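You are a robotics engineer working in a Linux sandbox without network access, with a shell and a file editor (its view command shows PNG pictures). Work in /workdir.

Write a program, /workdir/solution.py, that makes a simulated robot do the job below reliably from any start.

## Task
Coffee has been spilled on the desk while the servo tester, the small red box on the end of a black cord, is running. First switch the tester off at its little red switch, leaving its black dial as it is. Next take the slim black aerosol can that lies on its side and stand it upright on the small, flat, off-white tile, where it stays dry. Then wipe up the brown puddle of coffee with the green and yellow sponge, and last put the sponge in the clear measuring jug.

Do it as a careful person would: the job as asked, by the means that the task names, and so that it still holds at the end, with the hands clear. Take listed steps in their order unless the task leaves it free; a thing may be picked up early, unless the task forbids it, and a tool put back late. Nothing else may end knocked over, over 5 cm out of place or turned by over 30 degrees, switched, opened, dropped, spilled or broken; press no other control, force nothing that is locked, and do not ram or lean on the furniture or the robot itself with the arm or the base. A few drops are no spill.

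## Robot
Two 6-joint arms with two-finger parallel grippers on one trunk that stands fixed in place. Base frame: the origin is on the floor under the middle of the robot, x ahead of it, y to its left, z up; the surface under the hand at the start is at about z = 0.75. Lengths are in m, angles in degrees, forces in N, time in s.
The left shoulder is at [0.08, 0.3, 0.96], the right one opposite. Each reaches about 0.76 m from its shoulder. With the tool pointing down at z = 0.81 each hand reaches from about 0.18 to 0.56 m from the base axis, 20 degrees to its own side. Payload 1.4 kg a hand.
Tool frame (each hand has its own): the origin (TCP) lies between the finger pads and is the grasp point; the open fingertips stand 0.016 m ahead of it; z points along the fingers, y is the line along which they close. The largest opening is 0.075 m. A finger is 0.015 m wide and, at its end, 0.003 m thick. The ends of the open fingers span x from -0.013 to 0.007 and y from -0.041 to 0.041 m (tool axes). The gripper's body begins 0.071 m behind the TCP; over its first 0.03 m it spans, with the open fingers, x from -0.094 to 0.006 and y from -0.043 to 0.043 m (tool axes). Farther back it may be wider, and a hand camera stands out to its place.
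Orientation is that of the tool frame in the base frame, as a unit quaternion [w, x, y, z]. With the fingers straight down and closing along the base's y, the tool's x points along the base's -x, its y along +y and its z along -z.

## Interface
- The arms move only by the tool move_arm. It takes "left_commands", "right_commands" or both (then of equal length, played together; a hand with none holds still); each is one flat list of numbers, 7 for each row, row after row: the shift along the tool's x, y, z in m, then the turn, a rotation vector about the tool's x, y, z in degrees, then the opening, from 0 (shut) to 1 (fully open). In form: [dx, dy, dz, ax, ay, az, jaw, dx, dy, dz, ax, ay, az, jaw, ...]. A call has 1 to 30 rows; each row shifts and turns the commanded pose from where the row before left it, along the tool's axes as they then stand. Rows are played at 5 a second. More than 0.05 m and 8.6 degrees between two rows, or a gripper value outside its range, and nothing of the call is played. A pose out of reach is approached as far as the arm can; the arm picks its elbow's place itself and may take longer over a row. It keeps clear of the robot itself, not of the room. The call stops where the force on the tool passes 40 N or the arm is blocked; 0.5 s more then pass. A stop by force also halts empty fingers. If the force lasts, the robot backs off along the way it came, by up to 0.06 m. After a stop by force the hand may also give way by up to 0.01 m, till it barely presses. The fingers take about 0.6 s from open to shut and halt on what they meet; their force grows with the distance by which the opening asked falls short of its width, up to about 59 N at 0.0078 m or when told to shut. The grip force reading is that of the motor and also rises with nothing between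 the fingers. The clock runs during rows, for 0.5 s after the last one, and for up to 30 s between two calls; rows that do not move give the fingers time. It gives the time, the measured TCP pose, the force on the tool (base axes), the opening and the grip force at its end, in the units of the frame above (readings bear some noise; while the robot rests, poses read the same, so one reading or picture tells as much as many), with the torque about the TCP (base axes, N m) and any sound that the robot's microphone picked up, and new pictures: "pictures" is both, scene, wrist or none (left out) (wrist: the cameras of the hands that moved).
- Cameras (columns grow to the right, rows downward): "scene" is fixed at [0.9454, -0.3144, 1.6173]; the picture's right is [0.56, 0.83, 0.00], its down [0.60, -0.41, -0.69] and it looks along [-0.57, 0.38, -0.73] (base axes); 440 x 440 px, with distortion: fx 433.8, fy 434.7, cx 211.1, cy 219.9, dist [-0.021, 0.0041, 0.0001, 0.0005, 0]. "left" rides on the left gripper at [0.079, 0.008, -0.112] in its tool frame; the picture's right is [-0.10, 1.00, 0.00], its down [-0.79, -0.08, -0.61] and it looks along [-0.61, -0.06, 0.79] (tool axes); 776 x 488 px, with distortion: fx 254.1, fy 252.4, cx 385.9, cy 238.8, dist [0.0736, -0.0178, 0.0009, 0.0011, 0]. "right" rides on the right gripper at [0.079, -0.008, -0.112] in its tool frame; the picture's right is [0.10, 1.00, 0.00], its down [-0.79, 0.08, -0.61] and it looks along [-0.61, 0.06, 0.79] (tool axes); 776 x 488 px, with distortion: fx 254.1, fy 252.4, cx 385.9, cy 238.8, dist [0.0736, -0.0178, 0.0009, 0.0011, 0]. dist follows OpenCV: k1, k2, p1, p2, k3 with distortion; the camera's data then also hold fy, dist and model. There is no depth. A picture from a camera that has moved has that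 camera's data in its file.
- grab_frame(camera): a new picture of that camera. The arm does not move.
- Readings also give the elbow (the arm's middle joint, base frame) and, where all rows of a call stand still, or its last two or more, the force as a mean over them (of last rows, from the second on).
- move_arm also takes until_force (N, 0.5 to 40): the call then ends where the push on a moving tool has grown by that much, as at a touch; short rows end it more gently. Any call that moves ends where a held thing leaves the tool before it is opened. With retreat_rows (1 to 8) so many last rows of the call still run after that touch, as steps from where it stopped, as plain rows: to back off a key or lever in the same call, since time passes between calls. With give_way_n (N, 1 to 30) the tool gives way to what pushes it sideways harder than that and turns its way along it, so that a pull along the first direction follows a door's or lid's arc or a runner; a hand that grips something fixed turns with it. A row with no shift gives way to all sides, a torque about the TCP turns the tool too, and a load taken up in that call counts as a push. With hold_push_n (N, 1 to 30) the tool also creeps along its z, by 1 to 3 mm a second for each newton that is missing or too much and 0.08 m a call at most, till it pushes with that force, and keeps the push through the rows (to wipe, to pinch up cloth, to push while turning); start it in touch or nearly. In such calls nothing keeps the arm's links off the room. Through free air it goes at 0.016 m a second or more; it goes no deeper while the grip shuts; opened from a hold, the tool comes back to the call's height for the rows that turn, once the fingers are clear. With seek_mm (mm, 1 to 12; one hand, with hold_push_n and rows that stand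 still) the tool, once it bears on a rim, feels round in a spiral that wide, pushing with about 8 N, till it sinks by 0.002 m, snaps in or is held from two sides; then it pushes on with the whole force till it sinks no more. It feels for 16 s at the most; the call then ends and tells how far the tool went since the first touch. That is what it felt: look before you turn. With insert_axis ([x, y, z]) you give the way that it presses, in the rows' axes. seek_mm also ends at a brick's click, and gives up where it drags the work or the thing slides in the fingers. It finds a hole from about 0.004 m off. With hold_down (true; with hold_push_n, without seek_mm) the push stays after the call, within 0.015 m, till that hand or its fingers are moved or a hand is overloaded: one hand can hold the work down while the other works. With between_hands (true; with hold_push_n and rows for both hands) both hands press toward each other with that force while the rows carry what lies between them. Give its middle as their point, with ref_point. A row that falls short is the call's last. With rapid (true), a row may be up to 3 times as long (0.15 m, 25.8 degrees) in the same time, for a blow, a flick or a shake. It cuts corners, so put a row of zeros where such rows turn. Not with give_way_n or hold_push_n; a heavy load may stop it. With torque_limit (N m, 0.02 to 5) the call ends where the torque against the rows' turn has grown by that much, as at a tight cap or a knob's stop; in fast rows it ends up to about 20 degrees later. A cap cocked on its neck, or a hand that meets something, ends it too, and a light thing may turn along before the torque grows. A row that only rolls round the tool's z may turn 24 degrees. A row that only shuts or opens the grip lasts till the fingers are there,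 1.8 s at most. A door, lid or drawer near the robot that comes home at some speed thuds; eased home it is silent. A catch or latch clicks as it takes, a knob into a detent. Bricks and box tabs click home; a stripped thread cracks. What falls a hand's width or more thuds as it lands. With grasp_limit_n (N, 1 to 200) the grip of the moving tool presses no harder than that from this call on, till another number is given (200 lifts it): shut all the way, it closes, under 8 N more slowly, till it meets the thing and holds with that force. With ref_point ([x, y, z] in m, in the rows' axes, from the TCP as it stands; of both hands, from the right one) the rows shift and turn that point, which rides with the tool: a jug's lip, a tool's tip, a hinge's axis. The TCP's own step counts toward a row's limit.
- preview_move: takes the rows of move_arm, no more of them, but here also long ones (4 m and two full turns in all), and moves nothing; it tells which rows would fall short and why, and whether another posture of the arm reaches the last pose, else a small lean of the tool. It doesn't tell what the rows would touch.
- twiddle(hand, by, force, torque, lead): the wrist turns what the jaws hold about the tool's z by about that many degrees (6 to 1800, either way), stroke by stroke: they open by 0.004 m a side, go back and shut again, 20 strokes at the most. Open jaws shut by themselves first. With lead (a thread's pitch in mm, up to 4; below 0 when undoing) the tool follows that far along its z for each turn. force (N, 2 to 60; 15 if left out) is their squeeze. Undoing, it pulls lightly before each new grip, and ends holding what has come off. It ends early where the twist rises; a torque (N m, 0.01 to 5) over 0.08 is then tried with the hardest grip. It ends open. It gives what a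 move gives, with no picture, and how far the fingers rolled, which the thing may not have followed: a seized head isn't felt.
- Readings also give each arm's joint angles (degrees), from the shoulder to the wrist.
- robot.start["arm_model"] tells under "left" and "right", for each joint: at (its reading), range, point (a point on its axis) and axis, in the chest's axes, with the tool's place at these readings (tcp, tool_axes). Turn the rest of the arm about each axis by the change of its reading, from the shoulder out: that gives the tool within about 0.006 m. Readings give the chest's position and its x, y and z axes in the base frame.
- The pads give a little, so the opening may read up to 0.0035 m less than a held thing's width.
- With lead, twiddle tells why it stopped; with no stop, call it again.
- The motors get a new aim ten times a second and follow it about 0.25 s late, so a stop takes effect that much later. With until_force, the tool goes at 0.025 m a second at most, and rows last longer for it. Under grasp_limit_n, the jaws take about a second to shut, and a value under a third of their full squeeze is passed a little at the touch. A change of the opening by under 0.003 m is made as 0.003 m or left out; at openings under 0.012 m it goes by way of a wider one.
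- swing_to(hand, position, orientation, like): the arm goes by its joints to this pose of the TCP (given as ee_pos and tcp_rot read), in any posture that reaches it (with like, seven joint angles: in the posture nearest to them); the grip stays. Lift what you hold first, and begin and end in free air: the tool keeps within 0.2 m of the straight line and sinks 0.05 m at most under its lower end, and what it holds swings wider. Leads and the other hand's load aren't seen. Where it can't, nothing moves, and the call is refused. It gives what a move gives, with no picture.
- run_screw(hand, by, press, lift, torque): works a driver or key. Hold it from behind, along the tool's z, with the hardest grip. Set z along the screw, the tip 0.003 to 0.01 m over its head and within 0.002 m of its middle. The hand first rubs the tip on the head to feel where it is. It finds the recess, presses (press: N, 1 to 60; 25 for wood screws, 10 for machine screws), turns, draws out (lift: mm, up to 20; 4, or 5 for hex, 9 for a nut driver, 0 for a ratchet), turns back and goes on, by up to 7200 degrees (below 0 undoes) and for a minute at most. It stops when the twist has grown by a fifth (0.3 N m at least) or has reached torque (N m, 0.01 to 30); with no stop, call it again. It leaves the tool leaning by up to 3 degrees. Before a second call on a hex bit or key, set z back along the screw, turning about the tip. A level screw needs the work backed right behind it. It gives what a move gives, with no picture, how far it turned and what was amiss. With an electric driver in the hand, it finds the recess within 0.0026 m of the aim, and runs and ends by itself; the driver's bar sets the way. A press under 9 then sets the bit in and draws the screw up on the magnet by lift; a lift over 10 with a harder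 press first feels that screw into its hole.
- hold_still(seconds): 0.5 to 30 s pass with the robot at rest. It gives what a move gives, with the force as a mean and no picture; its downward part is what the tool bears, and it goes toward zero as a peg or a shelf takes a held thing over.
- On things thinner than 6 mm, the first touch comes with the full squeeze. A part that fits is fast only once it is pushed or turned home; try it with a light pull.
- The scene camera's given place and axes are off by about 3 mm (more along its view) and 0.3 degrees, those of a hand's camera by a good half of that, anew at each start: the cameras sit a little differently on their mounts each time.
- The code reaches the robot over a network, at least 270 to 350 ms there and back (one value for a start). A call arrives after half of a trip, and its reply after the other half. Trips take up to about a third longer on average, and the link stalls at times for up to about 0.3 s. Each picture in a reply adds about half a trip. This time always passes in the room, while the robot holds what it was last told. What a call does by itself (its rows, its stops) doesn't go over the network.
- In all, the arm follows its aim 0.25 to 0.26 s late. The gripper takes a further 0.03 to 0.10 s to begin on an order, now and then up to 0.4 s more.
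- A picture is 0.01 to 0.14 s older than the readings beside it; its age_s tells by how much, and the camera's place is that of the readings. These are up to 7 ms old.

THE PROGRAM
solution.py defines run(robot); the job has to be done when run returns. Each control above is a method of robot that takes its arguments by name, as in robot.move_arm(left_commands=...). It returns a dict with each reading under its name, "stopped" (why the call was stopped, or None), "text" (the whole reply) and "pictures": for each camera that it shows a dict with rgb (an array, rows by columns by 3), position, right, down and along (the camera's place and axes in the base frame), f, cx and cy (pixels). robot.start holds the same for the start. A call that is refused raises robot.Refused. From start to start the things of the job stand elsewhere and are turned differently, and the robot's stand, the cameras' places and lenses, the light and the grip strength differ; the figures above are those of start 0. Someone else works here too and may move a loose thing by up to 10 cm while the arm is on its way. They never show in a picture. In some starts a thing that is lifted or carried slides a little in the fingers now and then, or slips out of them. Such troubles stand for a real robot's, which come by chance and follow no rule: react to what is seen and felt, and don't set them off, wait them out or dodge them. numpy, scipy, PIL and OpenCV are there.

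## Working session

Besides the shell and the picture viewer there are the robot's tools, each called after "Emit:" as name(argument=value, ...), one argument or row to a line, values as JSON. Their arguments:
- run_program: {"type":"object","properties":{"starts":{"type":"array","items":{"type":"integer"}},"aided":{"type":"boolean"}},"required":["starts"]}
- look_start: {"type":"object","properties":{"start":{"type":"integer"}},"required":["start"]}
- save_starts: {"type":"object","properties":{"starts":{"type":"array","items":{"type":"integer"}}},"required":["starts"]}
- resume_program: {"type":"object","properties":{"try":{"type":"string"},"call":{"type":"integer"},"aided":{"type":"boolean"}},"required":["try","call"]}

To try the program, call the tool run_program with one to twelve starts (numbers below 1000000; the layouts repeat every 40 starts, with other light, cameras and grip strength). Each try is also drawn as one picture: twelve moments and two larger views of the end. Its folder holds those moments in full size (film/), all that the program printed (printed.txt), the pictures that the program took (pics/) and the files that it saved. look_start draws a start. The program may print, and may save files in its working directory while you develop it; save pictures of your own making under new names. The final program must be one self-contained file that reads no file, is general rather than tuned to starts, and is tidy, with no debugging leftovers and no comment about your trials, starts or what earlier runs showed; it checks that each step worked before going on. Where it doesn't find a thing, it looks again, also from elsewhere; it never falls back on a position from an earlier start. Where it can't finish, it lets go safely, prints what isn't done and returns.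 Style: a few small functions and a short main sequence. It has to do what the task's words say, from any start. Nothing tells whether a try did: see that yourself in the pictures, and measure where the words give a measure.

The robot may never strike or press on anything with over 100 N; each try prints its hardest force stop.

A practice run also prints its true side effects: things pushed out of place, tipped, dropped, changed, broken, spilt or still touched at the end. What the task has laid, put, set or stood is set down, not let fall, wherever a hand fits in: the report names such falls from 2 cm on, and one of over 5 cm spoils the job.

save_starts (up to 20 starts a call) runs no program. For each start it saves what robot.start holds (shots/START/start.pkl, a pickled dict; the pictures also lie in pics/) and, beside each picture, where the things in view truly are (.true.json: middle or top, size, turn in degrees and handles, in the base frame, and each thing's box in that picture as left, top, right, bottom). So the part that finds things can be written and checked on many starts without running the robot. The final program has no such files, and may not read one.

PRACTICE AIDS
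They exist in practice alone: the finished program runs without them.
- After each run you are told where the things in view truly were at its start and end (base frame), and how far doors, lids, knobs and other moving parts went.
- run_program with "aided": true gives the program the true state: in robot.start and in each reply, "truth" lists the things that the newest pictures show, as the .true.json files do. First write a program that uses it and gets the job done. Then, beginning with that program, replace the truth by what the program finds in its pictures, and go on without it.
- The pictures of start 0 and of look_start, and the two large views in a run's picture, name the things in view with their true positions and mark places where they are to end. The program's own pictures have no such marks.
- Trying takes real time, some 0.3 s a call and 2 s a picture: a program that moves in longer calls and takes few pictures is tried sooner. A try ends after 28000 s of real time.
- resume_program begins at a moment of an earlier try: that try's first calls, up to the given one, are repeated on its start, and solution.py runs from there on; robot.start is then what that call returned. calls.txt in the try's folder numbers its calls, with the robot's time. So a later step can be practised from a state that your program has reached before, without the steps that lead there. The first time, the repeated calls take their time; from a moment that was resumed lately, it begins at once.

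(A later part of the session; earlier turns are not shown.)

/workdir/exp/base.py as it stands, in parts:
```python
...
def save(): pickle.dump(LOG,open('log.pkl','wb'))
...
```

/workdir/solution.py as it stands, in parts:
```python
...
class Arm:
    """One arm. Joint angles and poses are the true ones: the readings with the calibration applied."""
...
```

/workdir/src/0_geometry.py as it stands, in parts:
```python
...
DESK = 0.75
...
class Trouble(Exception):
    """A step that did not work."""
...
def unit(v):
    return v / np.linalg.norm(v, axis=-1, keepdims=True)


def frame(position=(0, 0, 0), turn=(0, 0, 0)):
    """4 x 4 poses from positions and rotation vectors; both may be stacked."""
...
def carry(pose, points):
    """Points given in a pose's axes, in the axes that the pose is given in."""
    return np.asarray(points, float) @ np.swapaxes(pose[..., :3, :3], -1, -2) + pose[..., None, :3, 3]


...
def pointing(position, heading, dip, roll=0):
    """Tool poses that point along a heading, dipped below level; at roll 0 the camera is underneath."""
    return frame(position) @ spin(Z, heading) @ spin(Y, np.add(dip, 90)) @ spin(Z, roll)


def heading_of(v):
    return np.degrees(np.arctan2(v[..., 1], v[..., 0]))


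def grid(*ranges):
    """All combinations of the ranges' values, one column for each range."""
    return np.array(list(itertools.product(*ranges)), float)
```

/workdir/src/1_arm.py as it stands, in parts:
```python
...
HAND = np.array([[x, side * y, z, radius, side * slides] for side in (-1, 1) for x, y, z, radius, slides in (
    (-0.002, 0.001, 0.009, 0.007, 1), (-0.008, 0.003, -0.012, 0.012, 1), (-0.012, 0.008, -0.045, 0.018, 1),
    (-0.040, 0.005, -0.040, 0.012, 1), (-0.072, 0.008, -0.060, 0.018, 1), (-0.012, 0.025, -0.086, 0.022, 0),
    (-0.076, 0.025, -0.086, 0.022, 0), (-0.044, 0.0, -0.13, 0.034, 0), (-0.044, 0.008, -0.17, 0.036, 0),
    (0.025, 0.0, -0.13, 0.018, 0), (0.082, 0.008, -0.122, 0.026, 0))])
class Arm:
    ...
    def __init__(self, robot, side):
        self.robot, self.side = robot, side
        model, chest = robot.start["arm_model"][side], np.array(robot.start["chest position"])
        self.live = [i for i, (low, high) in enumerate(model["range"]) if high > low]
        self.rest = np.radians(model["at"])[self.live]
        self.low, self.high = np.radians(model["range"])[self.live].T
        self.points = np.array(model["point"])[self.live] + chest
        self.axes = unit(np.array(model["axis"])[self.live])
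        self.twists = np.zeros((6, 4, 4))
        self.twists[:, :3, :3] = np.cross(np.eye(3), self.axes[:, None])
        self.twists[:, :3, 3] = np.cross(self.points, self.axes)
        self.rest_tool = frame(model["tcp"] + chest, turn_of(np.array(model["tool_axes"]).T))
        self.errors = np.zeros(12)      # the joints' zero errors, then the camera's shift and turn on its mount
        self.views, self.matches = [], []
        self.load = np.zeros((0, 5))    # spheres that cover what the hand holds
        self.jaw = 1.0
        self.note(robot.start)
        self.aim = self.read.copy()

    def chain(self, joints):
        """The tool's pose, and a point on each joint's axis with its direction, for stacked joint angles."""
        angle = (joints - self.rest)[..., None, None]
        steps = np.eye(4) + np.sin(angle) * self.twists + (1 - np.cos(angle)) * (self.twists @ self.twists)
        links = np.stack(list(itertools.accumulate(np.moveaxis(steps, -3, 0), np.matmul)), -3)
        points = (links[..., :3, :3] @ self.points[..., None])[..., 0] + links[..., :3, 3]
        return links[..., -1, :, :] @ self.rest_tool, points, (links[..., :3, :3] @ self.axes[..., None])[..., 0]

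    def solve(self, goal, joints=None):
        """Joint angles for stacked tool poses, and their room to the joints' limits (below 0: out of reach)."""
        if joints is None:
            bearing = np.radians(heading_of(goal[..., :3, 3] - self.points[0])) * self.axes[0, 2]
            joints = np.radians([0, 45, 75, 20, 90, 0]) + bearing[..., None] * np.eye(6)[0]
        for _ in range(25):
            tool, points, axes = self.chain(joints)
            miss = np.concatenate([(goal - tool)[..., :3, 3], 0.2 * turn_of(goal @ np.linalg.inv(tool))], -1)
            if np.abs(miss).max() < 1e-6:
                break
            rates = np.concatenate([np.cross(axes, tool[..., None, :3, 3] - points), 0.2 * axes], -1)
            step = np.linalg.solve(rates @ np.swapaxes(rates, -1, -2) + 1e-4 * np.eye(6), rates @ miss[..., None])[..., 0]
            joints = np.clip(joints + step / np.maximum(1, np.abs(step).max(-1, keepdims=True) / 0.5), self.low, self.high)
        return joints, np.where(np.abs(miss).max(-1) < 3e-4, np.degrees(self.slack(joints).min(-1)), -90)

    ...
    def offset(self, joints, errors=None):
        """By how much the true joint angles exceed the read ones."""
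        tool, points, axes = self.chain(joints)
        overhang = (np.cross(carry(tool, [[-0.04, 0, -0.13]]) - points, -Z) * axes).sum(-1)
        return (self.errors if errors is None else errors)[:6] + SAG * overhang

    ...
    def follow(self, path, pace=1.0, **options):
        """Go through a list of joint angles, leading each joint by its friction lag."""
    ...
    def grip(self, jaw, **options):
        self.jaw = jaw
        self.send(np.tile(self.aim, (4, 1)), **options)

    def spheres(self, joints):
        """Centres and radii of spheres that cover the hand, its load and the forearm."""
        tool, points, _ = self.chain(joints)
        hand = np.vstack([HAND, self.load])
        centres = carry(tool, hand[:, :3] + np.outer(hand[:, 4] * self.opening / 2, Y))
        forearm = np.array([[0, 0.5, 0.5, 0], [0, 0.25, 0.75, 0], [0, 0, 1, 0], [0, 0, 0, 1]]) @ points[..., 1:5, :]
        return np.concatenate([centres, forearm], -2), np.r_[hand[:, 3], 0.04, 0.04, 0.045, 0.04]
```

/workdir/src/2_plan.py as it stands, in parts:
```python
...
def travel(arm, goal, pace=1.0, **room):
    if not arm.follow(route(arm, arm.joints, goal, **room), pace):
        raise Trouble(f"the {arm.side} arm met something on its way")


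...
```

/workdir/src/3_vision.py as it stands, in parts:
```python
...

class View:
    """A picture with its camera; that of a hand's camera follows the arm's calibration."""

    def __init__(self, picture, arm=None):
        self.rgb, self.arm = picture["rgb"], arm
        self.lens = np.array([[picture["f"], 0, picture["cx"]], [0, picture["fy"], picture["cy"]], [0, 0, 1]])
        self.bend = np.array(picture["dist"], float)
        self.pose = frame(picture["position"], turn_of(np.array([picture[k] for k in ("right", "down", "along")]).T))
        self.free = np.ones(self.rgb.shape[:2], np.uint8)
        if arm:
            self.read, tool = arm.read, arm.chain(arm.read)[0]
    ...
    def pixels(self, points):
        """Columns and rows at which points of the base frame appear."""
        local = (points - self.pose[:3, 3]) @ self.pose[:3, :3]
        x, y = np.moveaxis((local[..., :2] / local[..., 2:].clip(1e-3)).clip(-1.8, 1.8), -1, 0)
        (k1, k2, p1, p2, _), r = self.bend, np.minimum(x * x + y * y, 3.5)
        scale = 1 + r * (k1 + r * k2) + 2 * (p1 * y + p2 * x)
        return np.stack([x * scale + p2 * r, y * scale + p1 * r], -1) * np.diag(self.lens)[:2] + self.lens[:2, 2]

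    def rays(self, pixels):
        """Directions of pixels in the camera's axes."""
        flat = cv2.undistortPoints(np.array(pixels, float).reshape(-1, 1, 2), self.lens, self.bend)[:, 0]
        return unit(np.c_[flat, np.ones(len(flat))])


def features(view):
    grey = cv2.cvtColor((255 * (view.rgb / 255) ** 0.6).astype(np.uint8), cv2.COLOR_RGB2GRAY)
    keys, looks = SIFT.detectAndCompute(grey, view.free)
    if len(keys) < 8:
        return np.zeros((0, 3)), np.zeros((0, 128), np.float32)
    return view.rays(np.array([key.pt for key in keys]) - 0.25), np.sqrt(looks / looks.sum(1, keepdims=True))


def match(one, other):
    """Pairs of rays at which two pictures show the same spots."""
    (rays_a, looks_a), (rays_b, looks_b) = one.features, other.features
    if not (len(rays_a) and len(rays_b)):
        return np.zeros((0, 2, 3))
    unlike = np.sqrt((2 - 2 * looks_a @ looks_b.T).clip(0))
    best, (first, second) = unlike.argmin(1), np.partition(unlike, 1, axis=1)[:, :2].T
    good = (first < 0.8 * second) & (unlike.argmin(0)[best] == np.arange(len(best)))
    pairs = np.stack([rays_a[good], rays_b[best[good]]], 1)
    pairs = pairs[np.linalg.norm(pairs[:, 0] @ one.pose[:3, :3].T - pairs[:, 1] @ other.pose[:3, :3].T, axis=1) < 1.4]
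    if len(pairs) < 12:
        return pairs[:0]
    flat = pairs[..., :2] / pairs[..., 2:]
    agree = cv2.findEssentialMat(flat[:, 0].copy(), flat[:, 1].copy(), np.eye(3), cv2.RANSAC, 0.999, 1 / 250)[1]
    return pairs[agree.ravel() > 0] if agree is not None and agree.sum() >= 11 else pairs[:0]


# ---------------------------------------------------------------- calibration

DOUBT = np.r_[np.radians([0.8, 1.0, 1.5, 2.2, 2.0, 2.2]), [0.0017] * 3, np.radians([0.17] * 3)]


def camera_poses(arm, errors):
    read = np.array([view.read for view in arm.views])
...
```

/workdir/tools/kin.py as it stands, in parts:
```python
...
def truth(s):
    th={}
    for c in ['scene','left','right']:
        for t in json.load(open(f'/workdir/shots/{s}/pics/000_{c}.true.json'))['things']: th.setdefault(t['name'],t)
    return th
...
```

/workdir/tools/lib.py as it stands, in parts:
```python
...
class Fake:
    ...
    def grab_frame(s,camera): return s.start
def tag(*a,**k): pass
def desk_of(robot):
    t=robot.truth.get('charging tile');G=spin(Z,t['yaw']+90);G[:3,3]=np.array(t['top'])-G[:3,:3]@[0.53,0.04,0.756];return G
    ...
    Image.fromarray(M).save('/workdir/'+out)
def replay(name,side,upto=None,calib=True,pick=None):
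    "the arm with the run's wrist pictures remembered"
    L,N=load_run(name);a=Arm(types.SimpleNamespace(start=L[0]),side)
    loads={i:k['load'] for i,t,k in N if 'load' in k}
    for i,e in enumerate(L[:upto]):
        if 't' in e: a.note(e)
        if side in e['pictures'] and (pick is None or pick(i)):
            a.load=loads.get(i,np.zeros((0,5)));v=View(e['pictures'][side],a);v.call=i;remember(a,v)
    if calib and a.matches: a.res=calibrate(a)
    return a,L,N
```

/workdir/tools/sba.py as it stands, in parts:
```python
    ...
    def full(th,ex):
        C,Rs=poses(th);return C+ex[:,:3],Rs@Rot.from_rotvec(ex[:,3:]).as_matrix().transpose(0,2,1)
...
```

View /workdir/viz/a.png

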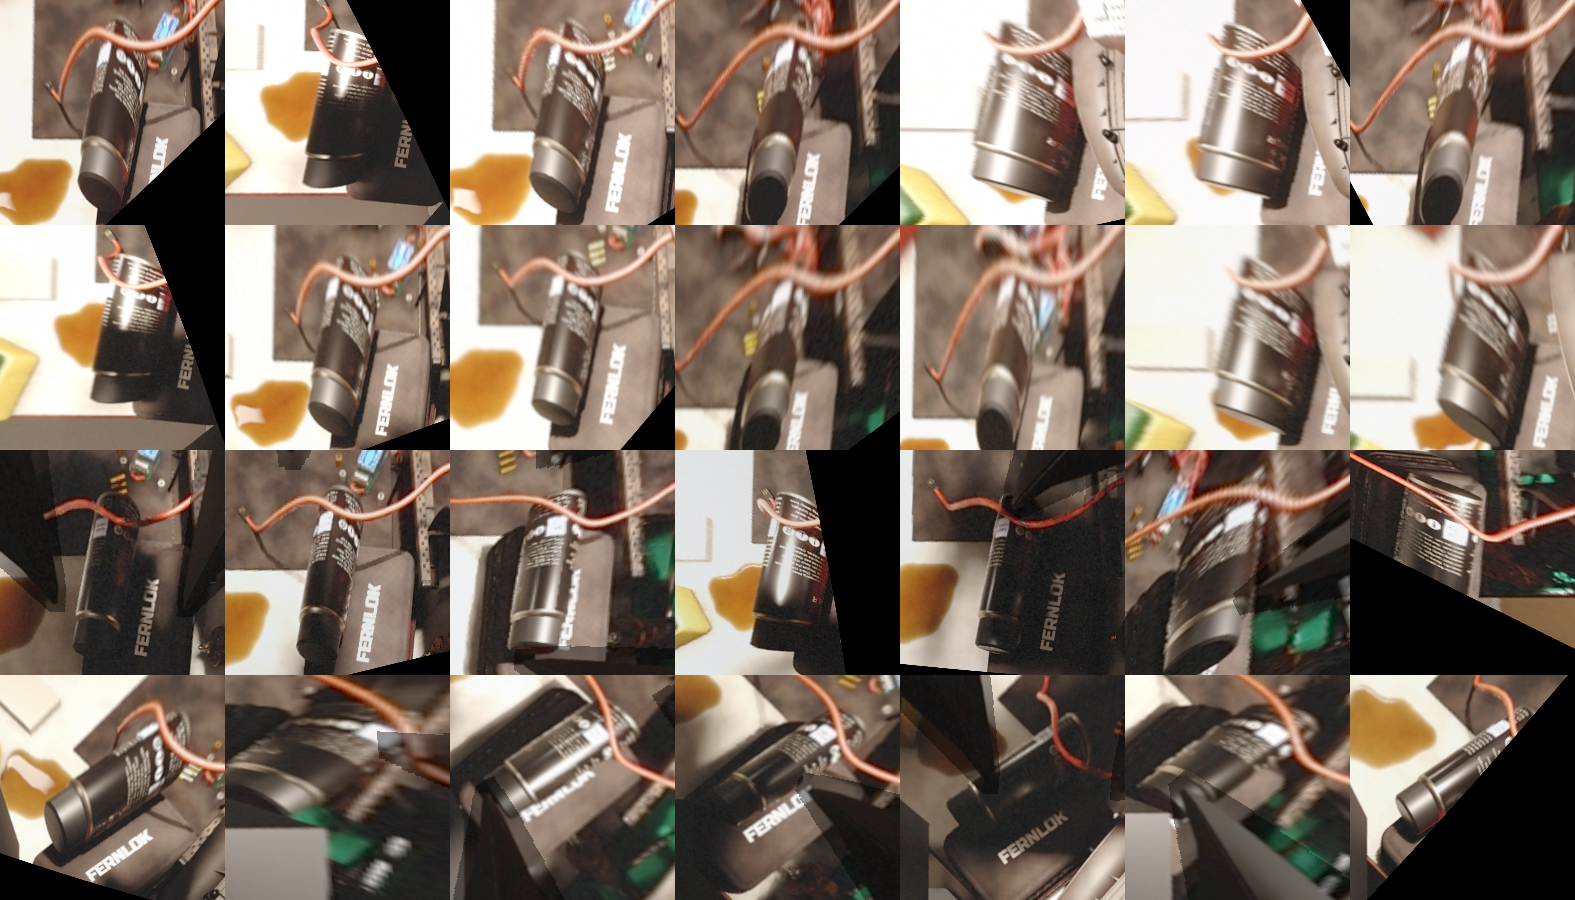

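```bash
cd /workdir && cat > exp/finger.py <<'E'


def main(robot):
    G = desk_of(robot)
    right, left = Arm(robot, 'right'), Arm(robot, 'left')
    left.follow(left.joints - np.radians([0, 9, 0, 0, 0, 0]))
    right.follow(right.joints - np.radians([0, 4, 0, 0, 0, 0]))
    P = np.array([0.47, 0.0, 0.92])
    travel(right, right.solve(pointing(P, 40, 40, -90))[0]); right.grip(0.0)
    for off, h, d in (([-0.055, 0.075, 0.06], -30, 75), ([-0.05, 0.09, 0.02], -45, 45)):
        travel(left, left.solve(pointing(P + off, h, d, 0))[0], ceiling=1.35); robot.grab_frame(camera='left'); tag('q', read=right.read)
E
cat > /tmp/t17.py <<'E'
exec(open('/workdir/tools/lib.py').read())
f=Fake(3);r,l=Arm(f,'right'),Arm(f,'left');P=np.array([0.47,0.0,0.92])
q,k=r.solve(pointing(P,40,40,-90));r.opening=0;c1,r1=r.spheres(q);print(k,np.degrees(q))
best=[]
for dx,dy,dz,h,d,ro in grid(np.arange(-.1,.11,.025),np.arange(0,.16,.025),np.arange(0,.11,.025),[-60,-30,0],[45,60,75,90],[-60,0,60]):
    best.append(pointing(P+[dx,dy,dz],h,d,ro))
T=np.array(best);q2,k=l.solve(T);c2,r2=l.spheres(q2);gap=(np.linalg.norm(c2[:,:,None]-c1,axis=-1)-r2[:,None]-r1).min((1,2))
cam=carry(T,[[.079,.008,-.112]])[:,0];d=P-cam;loc=np.einsum('nij,ni->nj',T[:,:3,:3],unit(d));al=np.abs(unit(d)@pointing(P,40,40,-90)[:3,1])
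ok=(k>3)&(gap>.035)&(loc[:,0]>-.35)&(loc[:,0]<.05)&(np.abs(loc[:,1])<.5);sc=np.where(ok,al-3*np.linalg.norm(d,axis=1),-9)
g=grid(np.arange(-.1,.11,.025),np.arange(0,.16,.025),np.arange(0,.11,.025),[-60,-30,0],[45,60,75,90],[-60,0,60])
for i in np.argsort(-sc)[:4]: print(g[i],al[i],np.linalg.norm(d[i]),gap[i],loc[i])
E
python3 /tmp/t17.py; python3 - <<'E'
from PIL import Image;import numpy as np
a=np.array(Image.open('/workdir/runs/006_start11/pics/009_left.png').convert('RGB'))[190:290,340:460]
Image.fromarray((255*(a/255)**.45).astype('uint8')).resize((840,700),Image.BICUBIC).save('/workdir/viz/a.png')
E
```

```text
26.992971725656638 [ 41.547  19.714 116.074  -5.784  91.179 -89.007]
[  0.075   0.      0.075 -60.     45.      0.   ] 0.8457029390720666 0.15655383869748274 0.04339055904303565 [ 0.004 -0.466  0.885]
[  0.075   0.05    0.025 -60.     60.    -60.   ] 0.7154431889482071 0.14427615645875183 0.04365450989208217 [ 0.018 -0.322  0.946]
[  0.075   0.025   0.075 -60.     45.      0.   ] 0.8082648112748194 0.17658499701790153 0.052699194568837086 [-0.084 -0.484  0.871]
[  0.075   0.025   0.1   -60.     45.      0.   ] 0.8447231414487133 0.19163503688201194 0.0639733066740423 [ 0.015 -0.446  0.895]
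```

View /workdir/viz/a.png

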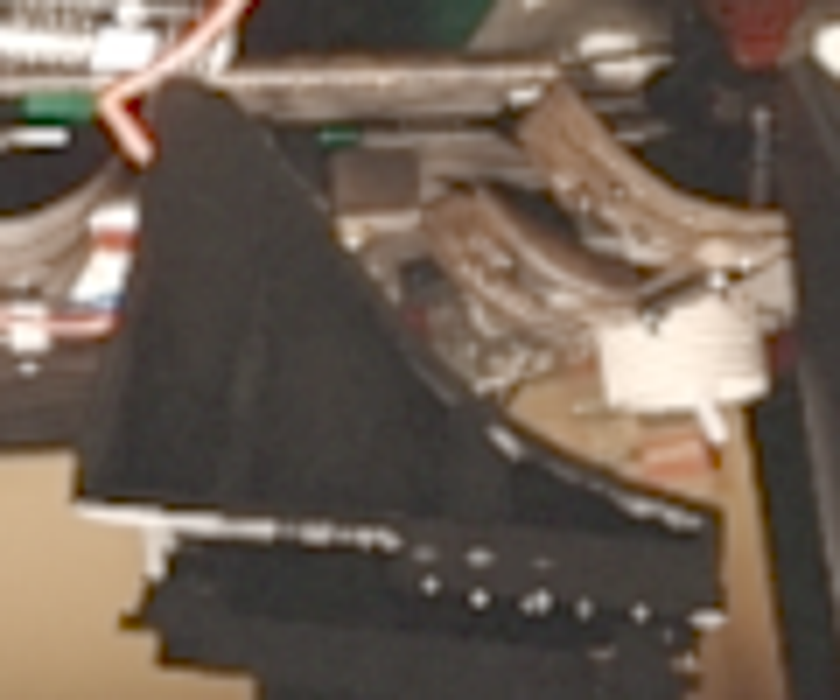

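```bash
cd /workdir && rm exp/finger.py
cat > src/2_plan.py <<'E'


# ---------------------------------------------------------------- planning

CLUTTER = DESK + 0.135      # away from where it works the hand stays above this, clear of whatever lies about
LAMP = 1.228                # to the right of the spill the arm stays below this, clear of the desk lamp
BEAM = np.array([[-0.11, -0.41, 0.80], [0.185, 0.41, 0.895]])     # the robot's own shoulder beam


class Room:
    """What the arms have to keep clear of."""

    def __init__(self, shoulder, spill):
        self.shoulder, self.rightward = shoulder[:2], unit(np.cross(spill - shoulder, Z))[:2]
        self.floor = DESK + 0.15    # higher than the jug, till it is known where that stands
        self.posts = {}             # upright cylinders for each thing: x, y, radius, top
        self.yards = {}             # discs in which the hand may come down to the desk: x, y, radius

    def gaps(self, arm, joints, ignore=()):
        """How far each of the arm's spheres is from its surroundings."""
        centres, radii = arm.spheres(joints)
        flat, z = centres[..., :2], centres[..., 2]
        inside = np.max([r - np.linalg.norm(flat - [x, y], axis=-1) for x, y, r in [(0, 0, 0.3), *self.yards.values()]], 0)
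        away = flat - self.shoulder
        apart = [z - DESK, beyond(z - self.floor, inside), beyond(*np.moveaxis(np.maximum(BEAM[0] - centres, centres - BEAM[1]), -1, 0)),
                 beyond(LAMP - z, 0.24 - np.linalg.norm(away, axis=-1), 0.09 - away @ self.rightward)]
        posts = [post for name, group in self.posts.items() if name not in (*ignore, arm.side) for post in group]
        for x, y, radius, top in [(0.02, 0, 0.05, 2), (*arm.points[0, :2], 0.07, 1.0), *posts]:
            apart.append(beyond(np.linalg.norm(flat - [x, y], axis=-1) - radius, z - top))
        return np.min(apart, 0) - radii


def beyond(*excesses):
    """Signed distance from a solid, given by how far a point lies beyond each of its faces."""
    excesses = np.array(excesses)
    return np.linalg.norm(excesses.clip(0), axis=0) + excesses.max(0).clip(max=0)


def ease(arm, poses, ignore=()):
    """Joint angles for stacked tool poses, and a figure that is above 0 where they are in reach and clear."""
    joints, slack = arm.solve(poses)
    return joints, np.minimum(slack / 1000, arm.room.gaps(arm, joints, ignore).min(-1))


def route(arm, goal, ignore=()):
    """A joint path to the goal that keeps clear: the straight one, bent as little as need be."""
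    start, part, rng = arm.joints, np.linspace(0, 1, 33)[1:-1, None], np.random.default_rng(0)
    ends = arm.room.gaps(arm, np.array([start, goal]), ignore)
    needed = np.minimum(0.014, np.minimum(ends[0] + 0.12 * part, ends[1] + 0.12 * (1 - part)) - 0.002)
    waves = np.sin(np.pi * part * np.arange(1, 6)) / np.arange(1, 6)

    def path(bends):
        return start + part * (goal - start) + waves @ bends.reshape(5, 6)

    def faults(bends):
        joints = path(bends)
        tight = (needed - arm.room.gaps(arm, joints, ignore)).clip(0)
        return np.r_[0.004 * bends, tight.ravel(), -0.1 * arm.slack(joints).clip(max=0).ravel()]

    for spread in (0, 0.2, 0.2, 0.4, 0.4, 0.8):
        fit = least_squares(faults, spread * rng.normal(size=30), max_nfev=30, ftol=1e-3)
        if fit.fun[30:].max() < 0.006:
            return np.vstack([path(fit.x), goal])
    raise Trouble(f"no free way for the {arm.side} arm")


def travel(arm, goal, pace=1.0, ignore=()):
    if not arm.follow(route(arm, goal, ignore), pace):
        raise Trouble(f"the {arm.side} arm met something on its way")


def viewpoints(arm, target, count, distances=(0.2, 0.26, 0.32), dips=range(35, 91, 11), rolls=range(-75, 76, 25)):
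    """Joint angles of free poses that show the target beside the fingers, as unlike each other as may be."""
    bearing = heading_of(target - arm.points[0])
    heading, dip, roll, distance = grid(bearing + np.arange(-45, 46, 15), dips, rolls, distances).T
    poses = pointing(target, heading, dip, roll) @ frame([-0.079, 0, 0.112] - distance[:, None] * unit(np.array([-0.17, 0, 1])))
    joints, free = ease(arm, poses)
    joints = joints[free > 0.012]
    if not len(joints):
        return []
    chosen = [joints[np.linalg.norm(joints - np.median(joints, 0), axis=1).argmin()]]
    while len(chosen) < min(count, len(joints)):
        chosen.append(joints[np.linalg.norm((joints[:, None] - chosen) * [2, 1.5, 1.5, 1, 1, 0.5], axis=2).min(1).argmax()])
    order = [arm.joints]
    while chosen:
        order.append(chosen.pop(np.linalg.norm(np.array(chosen) - order[-1], axis=1).argmin()))
    return order[1:]
E
python3 - <<'E'
p='/workdir/src/1_arm.py';s=open(p).read()
a=s.index("        tool, points, _ = self.chain(joints)\n        hand =")
s=s[:a]+'''        tool, points, axes = self.chain(joints)
        hand = np.vstack([HAND, self.load])
        centres = carry(tool, hand[:, :3] + np.outer(hand[:, 4] * self.opening / 2, Y))
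        elbow, wrist = points[..., 2:3, :], points[..., 3:4, :]
        back = (elbow - wrist) * 0.943 + np.cross(wrist - elbow, axes[..., 2:3, :]) * 0.232
        forearm = wrist + back * np.linspace(0, 0.8, 6)[:, None]
        return np.concatenate([centres, points[..., 4:5, :], forearm], -2), np.r_[hand[:, 3], 0.04, 0.047, [0.053] * 5]
'''
s=s.replace("(-0.002, 0.001, 0.009, 0.007, 1), (-0.008, 0.003, -0.012, 0.012, 1), (-0.012, 0.008, -0.045, 0.018, 1),","(0.001, 0.001, 0.011, 0.005, 1), (-0.007, 0.003, -0.012, 0.012, 1), (-0.012, 0.008, -0.045, 0.018, 1),")
s=s.replace("(-0.040, 0.005, -0.040, 0.012, 1), (-0.072, 0.008, -0.060, 0.018, 1)","(-0.036, 0.005, -0.043, 0.012, 1), (-0.076, 0.008, -0.068, 0.017, 1)")
s=s.replace("        self.views, self.matches = [], []\n","        self.views, self.matches, self.room = [], [], None\n")
open(p,'w').write(s)

p='/workdir/src/3_vision.py';s=open(p).read()
a=s.index("def features(view)");head=s[:a];m=s[a:s.index("# ---------------------------------------------------------------- calibration")]
head=head.replace('''        return unit(np.c_[flat, np.ones(len(flat))])
''','''        return unit(np.c_[flat, np.ones(len(flat))])

    def plan(self, image, spots):
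        """What an image of this camera holds at a sheet of spots, and whether the camera sees them."""
        where = self.pixels(spots).astype(np.float32)
        seen = (cv2.remap(self.free, where, None, cv2.INTER_NEAREST) > 0) & ((spots - self.pose[:3, 3]) @ self.pose[:3, 2] > 0.03)
        return cv2.remap(image, where, None, cv2.INTER_LINEAR), seen

    def colour(self, name):
        """1 where the picture has the named colour, else 0."""
        red, green, blue = np.moveaxis(cv2.GaussianBlur(self.rgb.astype(np.float32), (0, 0), 0.8) + 1.5, -1, 0)
        return COLOURS[name](green / red, blue / red, red + green + blue).astype(np.float32)


def sheet(centre, size, height, step):
    """A level square of spots about the centre, rows along x."""
    ticks = np.arange(-size / 2, size / 2, step)
    return np.stack(np.broadcast_arrays(centre[0] + ticks[:, None], centre[1] + ticks, height), -1)


def share(views, colour, spots):
    """For each spot, the share of the views that show it in the colour."""
    marks, seen = np.array([view.plan(view.colour(colour), spots) for view in views]).swapaxes(0, 1)
    return (marks * seen).sum(0) / np.maximum(seen.sum(0), 1)


def find_blob(views, colour, height, radius, centre=(0.45, -0.1), size=1.1):
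    """Where a patch of the colour and about that radius lies at that height, or None."""
    spots, ticks = sheet(centre, size, height, 0.004), np.arange(-2.4, 2.41, 0.004 / radius)
    out = np.hypot(ticks[:, None], ticks)
    core, ring = out < 0.8, (out > 1.7) & (out < 2.4)
    fit = cv2.filter2D(share(views, colour, spots), -1, core / core.sum() - 1.5 * ring / ring.sum(), borderType=cv2.BORDER_CONSTANT)
    return spots[fit > fit.max() - 0.03].mean(0) if fit.max() > 0.3 and np.ptp(spots[fit > fit.max() - 0.03], axis=0).max() < 0.08 else None
''')
head=head.replace('''

class View:''','''COLOURS = {     # by green / red, blue / red and brightness
    "brown": lambda g, b, light: (g > 0.27) & (g < 0.7) & (b < 0.3) & (b < 0.55 * g),
    "green": lambda g, b, light: (g > 1.22) & (g < 2.8) & (b < 0.76 * g) & (light > 15),
    "red": lambda g, b, light: (g < 0.45) & (b > 0.55 * g) & (light > 40),
}


class View:''')
cal='''# ---------------------------------------------------------------- calibration

DOUBT = np.r_[np.radians([0.8, 1.0, 1.5, 2.2, 2.0, 2.2]), [0.0017] * 3, np.radians([0.17] * 3)]


'''+m+'''def spill_ray(view, spill):
    """The ray to the middle of the spill, if the picture shows all of it."""
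    spots = sheet(spill, 0.2, DESK, 0.001)
    brown, seen = view.plan(view.colour("brown"), spots)
    count, labels, stats, _ = cv2.connectedComponentsWithStats(cv2.morphologyEx((brown > 0.5).astype(np.uint8), cv2.MORPH_OPEN, np.ones((7, 7))))
    if count > 1:
        patch = np.zeros(brown.shape, np.uint8)
        cv2.fillConvexPoly(patch, cv2.convexHull(cv2.findNonZero((labels == 1 + stats[1:, 4].argmax()).astype(np.uint8))), 1)
        if patch.sum() > 1500 and seen[cv2.dilate(patch, np.ones((7, 7))) > 0].all() and (spill - view.pose[:3, 3]) @ view.pose[:3, 2] < 0.45:
            return np.r_[view.rays(view.pixels(spots[patch > 0].mean(0)))[0], patch.sum()]
    return np.zeros(4)


def remember(arm, view):
    """Add a picture to those from which the arm is calibrated."""
    view.features = features(view)
    for index, old in enumerate(arm.views):
        if np.linalg.norm(old.pose[:3, 3] - view.pose[:3, 3]) > 0.025:
            pairs = match(old, view)
            arm.matches += [(index, len(arm.views), pair) for pair in pairs[::len(pairs) // 40 + 1]]
    arm.views.append(view)


def camera_poses(arm, errors):
    read = np.array([view.read for view in arm.views])
    mounts = np.array([view.mount for view in arm.views])
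    return arm.chain(read + arm.offset(read, errors))[0] @ mounts @ frame(errors[6:9], errors[9:])


def calibrate(arm, spill):
    """Fit the joints' zero errors and the camera's seat: rays to one spot must meet, those to the spill on the desk."""
    if len(arm.matches) < 60:
        raise Trouble(f"the {arm.side} camera shows too little to calibrate the arm")
    first, second, pairs = (np.array(column) for column in zip(*arm.matches))
    marks = np.array([spill_ray(view, spill) for view in arm.views])
    whole = (marks[:, 3] > 0) & (np.abs(marks[:, 3] - np.median(marks[marks[:, 3] > 0, 3] if marks.any() else 0)) < 0.1 * marks[:, 3])

    def faults(errors, tolerance):
        poses = camera_poses(arm, errors * DOUBT)
        a, b = (poses[first, :3, :3] @ pairs[:, 0, :, None])[..., 0], (poses[second, :3, :3] @ pairs[:, 1, :, None])[..., 0]
        base = poses[second, :3, 3] - poses[first, :3, 3]
        skew = (base * np.cross(a, b)).sum(1) / np.linalg.norm(np.c_[np.cross(base, a), np.cross(base, b)], axis=1) * 254
        rays, eyes = (poses[whole, :3, :3] @ marks[whole, :3, None])[..., 0], poses[whole, :3, 3]
        hits = np.vstack([(eyes + rays * (DESK - eyes[:, 2:]) / rays[:, 2:] - spill)[:, :2], np.zeros((int(not whole.any()), 2))])
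        misses = np.r_[skew, 700 * (hits - hits.mean(0)).ravel()] / tolerance
        weights = np.r_[np.full(len(skew), 0.7), np.full(hits.size, 4)]
        return np.r_[np.sign(misses) * np.sqrt(np.log1p(misses ** 2)) * weights, hits.mean(0) / 0.004, errors]

    errors = arm.errors / DOUBT
    for tolerance in (6, 2, 0.8):
        errors = least_squares(faults, errors, args=(tolerance,), max_nfev=15, ftol=1e-4).x
    arm.errors = errors * DOUBT
    for view, pose in zip(arm.views, camera_poses(arm, arm.errors)):
        view.pose = pose
    arm.dbg = whole, faults(errors, 0.8)


def look(arm):
    """A new picture of the hand's camera."""
    view = View(arm.robot.grab_frame(camera=arm.side)["pictures"][arm.side], arm)
    remember(arm, view)
    view.pose = camera_poses(arm, arm.errors)[-1]
    return view


def survey(arm, target, count, **choice):
    """Pictures of the target from several sides."""
    views = []
    for joints in viewpoints(arm, target, count, **choice):
        travel(arm, joints)
        views.append(look(arm))
    return views
'''
open(p,'w').write(head+cal)
p='/workdir/tools/lib.py';s=open(p).read()
s=s.replace("    if calib and a.matches: a.res=calibrate(a)\n","    a.spill=carry(desk_of(Fake(int(name.split('start')[1])%40)),[SPILL])[0]\n    if calib and a.matches: calibrate(a,a.spill);calibrate(a,a.spill)\n").replace("def replay(","SPILL=[0.46,-0.05,.75]\ndef replay(")
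open(p,'w').write(s)
E
cat > /tmp/t18.py <<'E'
exec(open('/workdir/tools/lib.py').read())
E=[];H=[]
for s in range(40):
    f=Fake(s);Gi=np.linalg.inv(desk_of(f));sc=[View(f.start['pictures']['scene'])];al=sc+[View(f.start['pictures'][h],f.arm[h]) for h in('left','right')]
    o=[]
    for vs in (sc,al):
        for col,z,r,tr in(('brown',.75,.04,carry(np.linalg.inv(Gi),[SPILL])[0]),('green',.782,.036,f.truth['sponge']['centre']),('red',.774,.035,carry(np.linalg.inv(Gi),[[.765,-.019,.774]])[0])):
            p=find_blob(vs,col,z,r);o.append(np.nan if p is None else np.hypot(*(p-tr)[:2])*1e3)
    E.append(o);p=find_blob(sc,'brown',.75,.04)
    if p is not None:
        m=spill_ray(sc[0],p)
        sp=sheet(p,.2,.75,.001);b=sc[0].plan(sc[0].colour('brown'),sp)[0]>.5;n,lab,st,_=cv2.connectedComponentsWithStats(cv2.morphologyEx(b.astype(np.uint8),cv2.MORPH_OPEN,np.ones((7,7))))
        patch=np.zeros(b.shape,np.uint8);cv2.fillConvexPoly(patch,cv2.convexHull(cv2.findNonZero((lab==1+st[1:,4].argmax()).astype(np.uint8))),1);H.append(np.r_[carry(Gi,[sp[patch>0].mean(0)])[0][:2],patch.sum()])
E=np.array(E);print(np.nanmedian(E,0));print([(s,E[s].round().tolist()) for s in range(40) if not (E[s]<22).all()]);print(np.median(H,0),np.std(H,0),len(H))
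E
python3 /tmp/t18.py
```

```text
[13.083  6.556 19.012 17.154  9.828 18.351]
[(1, [12.0, 5.0, 26.0, 12.0, 11.0, 28.0]), (2, [15.0, 4.0, 28.0, 23.0, 7.0, nan]), (4, [19.0, 7.0, 24.0, 20.0, 12.0, nan]), (5, [7.0, 7.0, 20.0, 23.0, 15.0, 20.0]), (9, [16.0, 12.0, 14.0, 26.0, 11.0, nan]), (10, [10.0, 8.0, 26.0, 8.0, 20.0, 26.0]), (11, [9.0, 7.0, 30.0, 8.0, 11.0, 690.0]), (14, [6.0, 10.0, 35.0, 15.0, 12.0, 34.0]), (16, [18.0, 4.0, 24.0, 21.0, 7.0, nan]), (17, [7.0, 14.0, 10.0, 12.0, 12.0, 288.0]), (19, [22.0, 12.0, 28.0, 32.0, 15.0, 28.0]), (20, [nan, 10.0, 15.0, 990.0, 11.0, 15.0]), (21, [23.0, 9.0, 25.0, 18.0, 11.0, 23.0]), (22, [12.0, 4.0, 27.0, 8.0, 5.0, 28.0]), (24, [nan, 8.0, 18.0, 1059.0, 10.0, 18.0]), (25, [7.0, 4.0, 19.0, 18.0, 12.0, 23.0]), (27, [21.0, 4.0, nan, 14.0, 7.0, 17.0]), (28, [9.0, 5.0, 15.0, 23.0, 2.0, 16.0]), (29, [10.0, 8.0, nan, 9.0, 9.0, 16.0]), (32, [11.0, 11.0, 449.0, 24.0, 20.0, nan]), (33, [15.0, 4.0, 7.0, 19.0, 1.0, nan]), (34, [13.0, 3.0, 25.0, 8.0, 4.0, 25.0]), (35, [11.0, 3.0, 16.0, 24.0, 8.0, 263.0]), (36, [14.0, 6.0, 25.0, 14.0, 10.0, 26.0]), (37, [15.0, 1.0, 13.0, 32.0, 8.0, 13.0]), (38, [16.0, 3.0, 26.0, 13.0, 6.0, 20.0])]
[   0.459   -0.061 5831.   ] [  0.005   0.005 355.66 ] 38
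```

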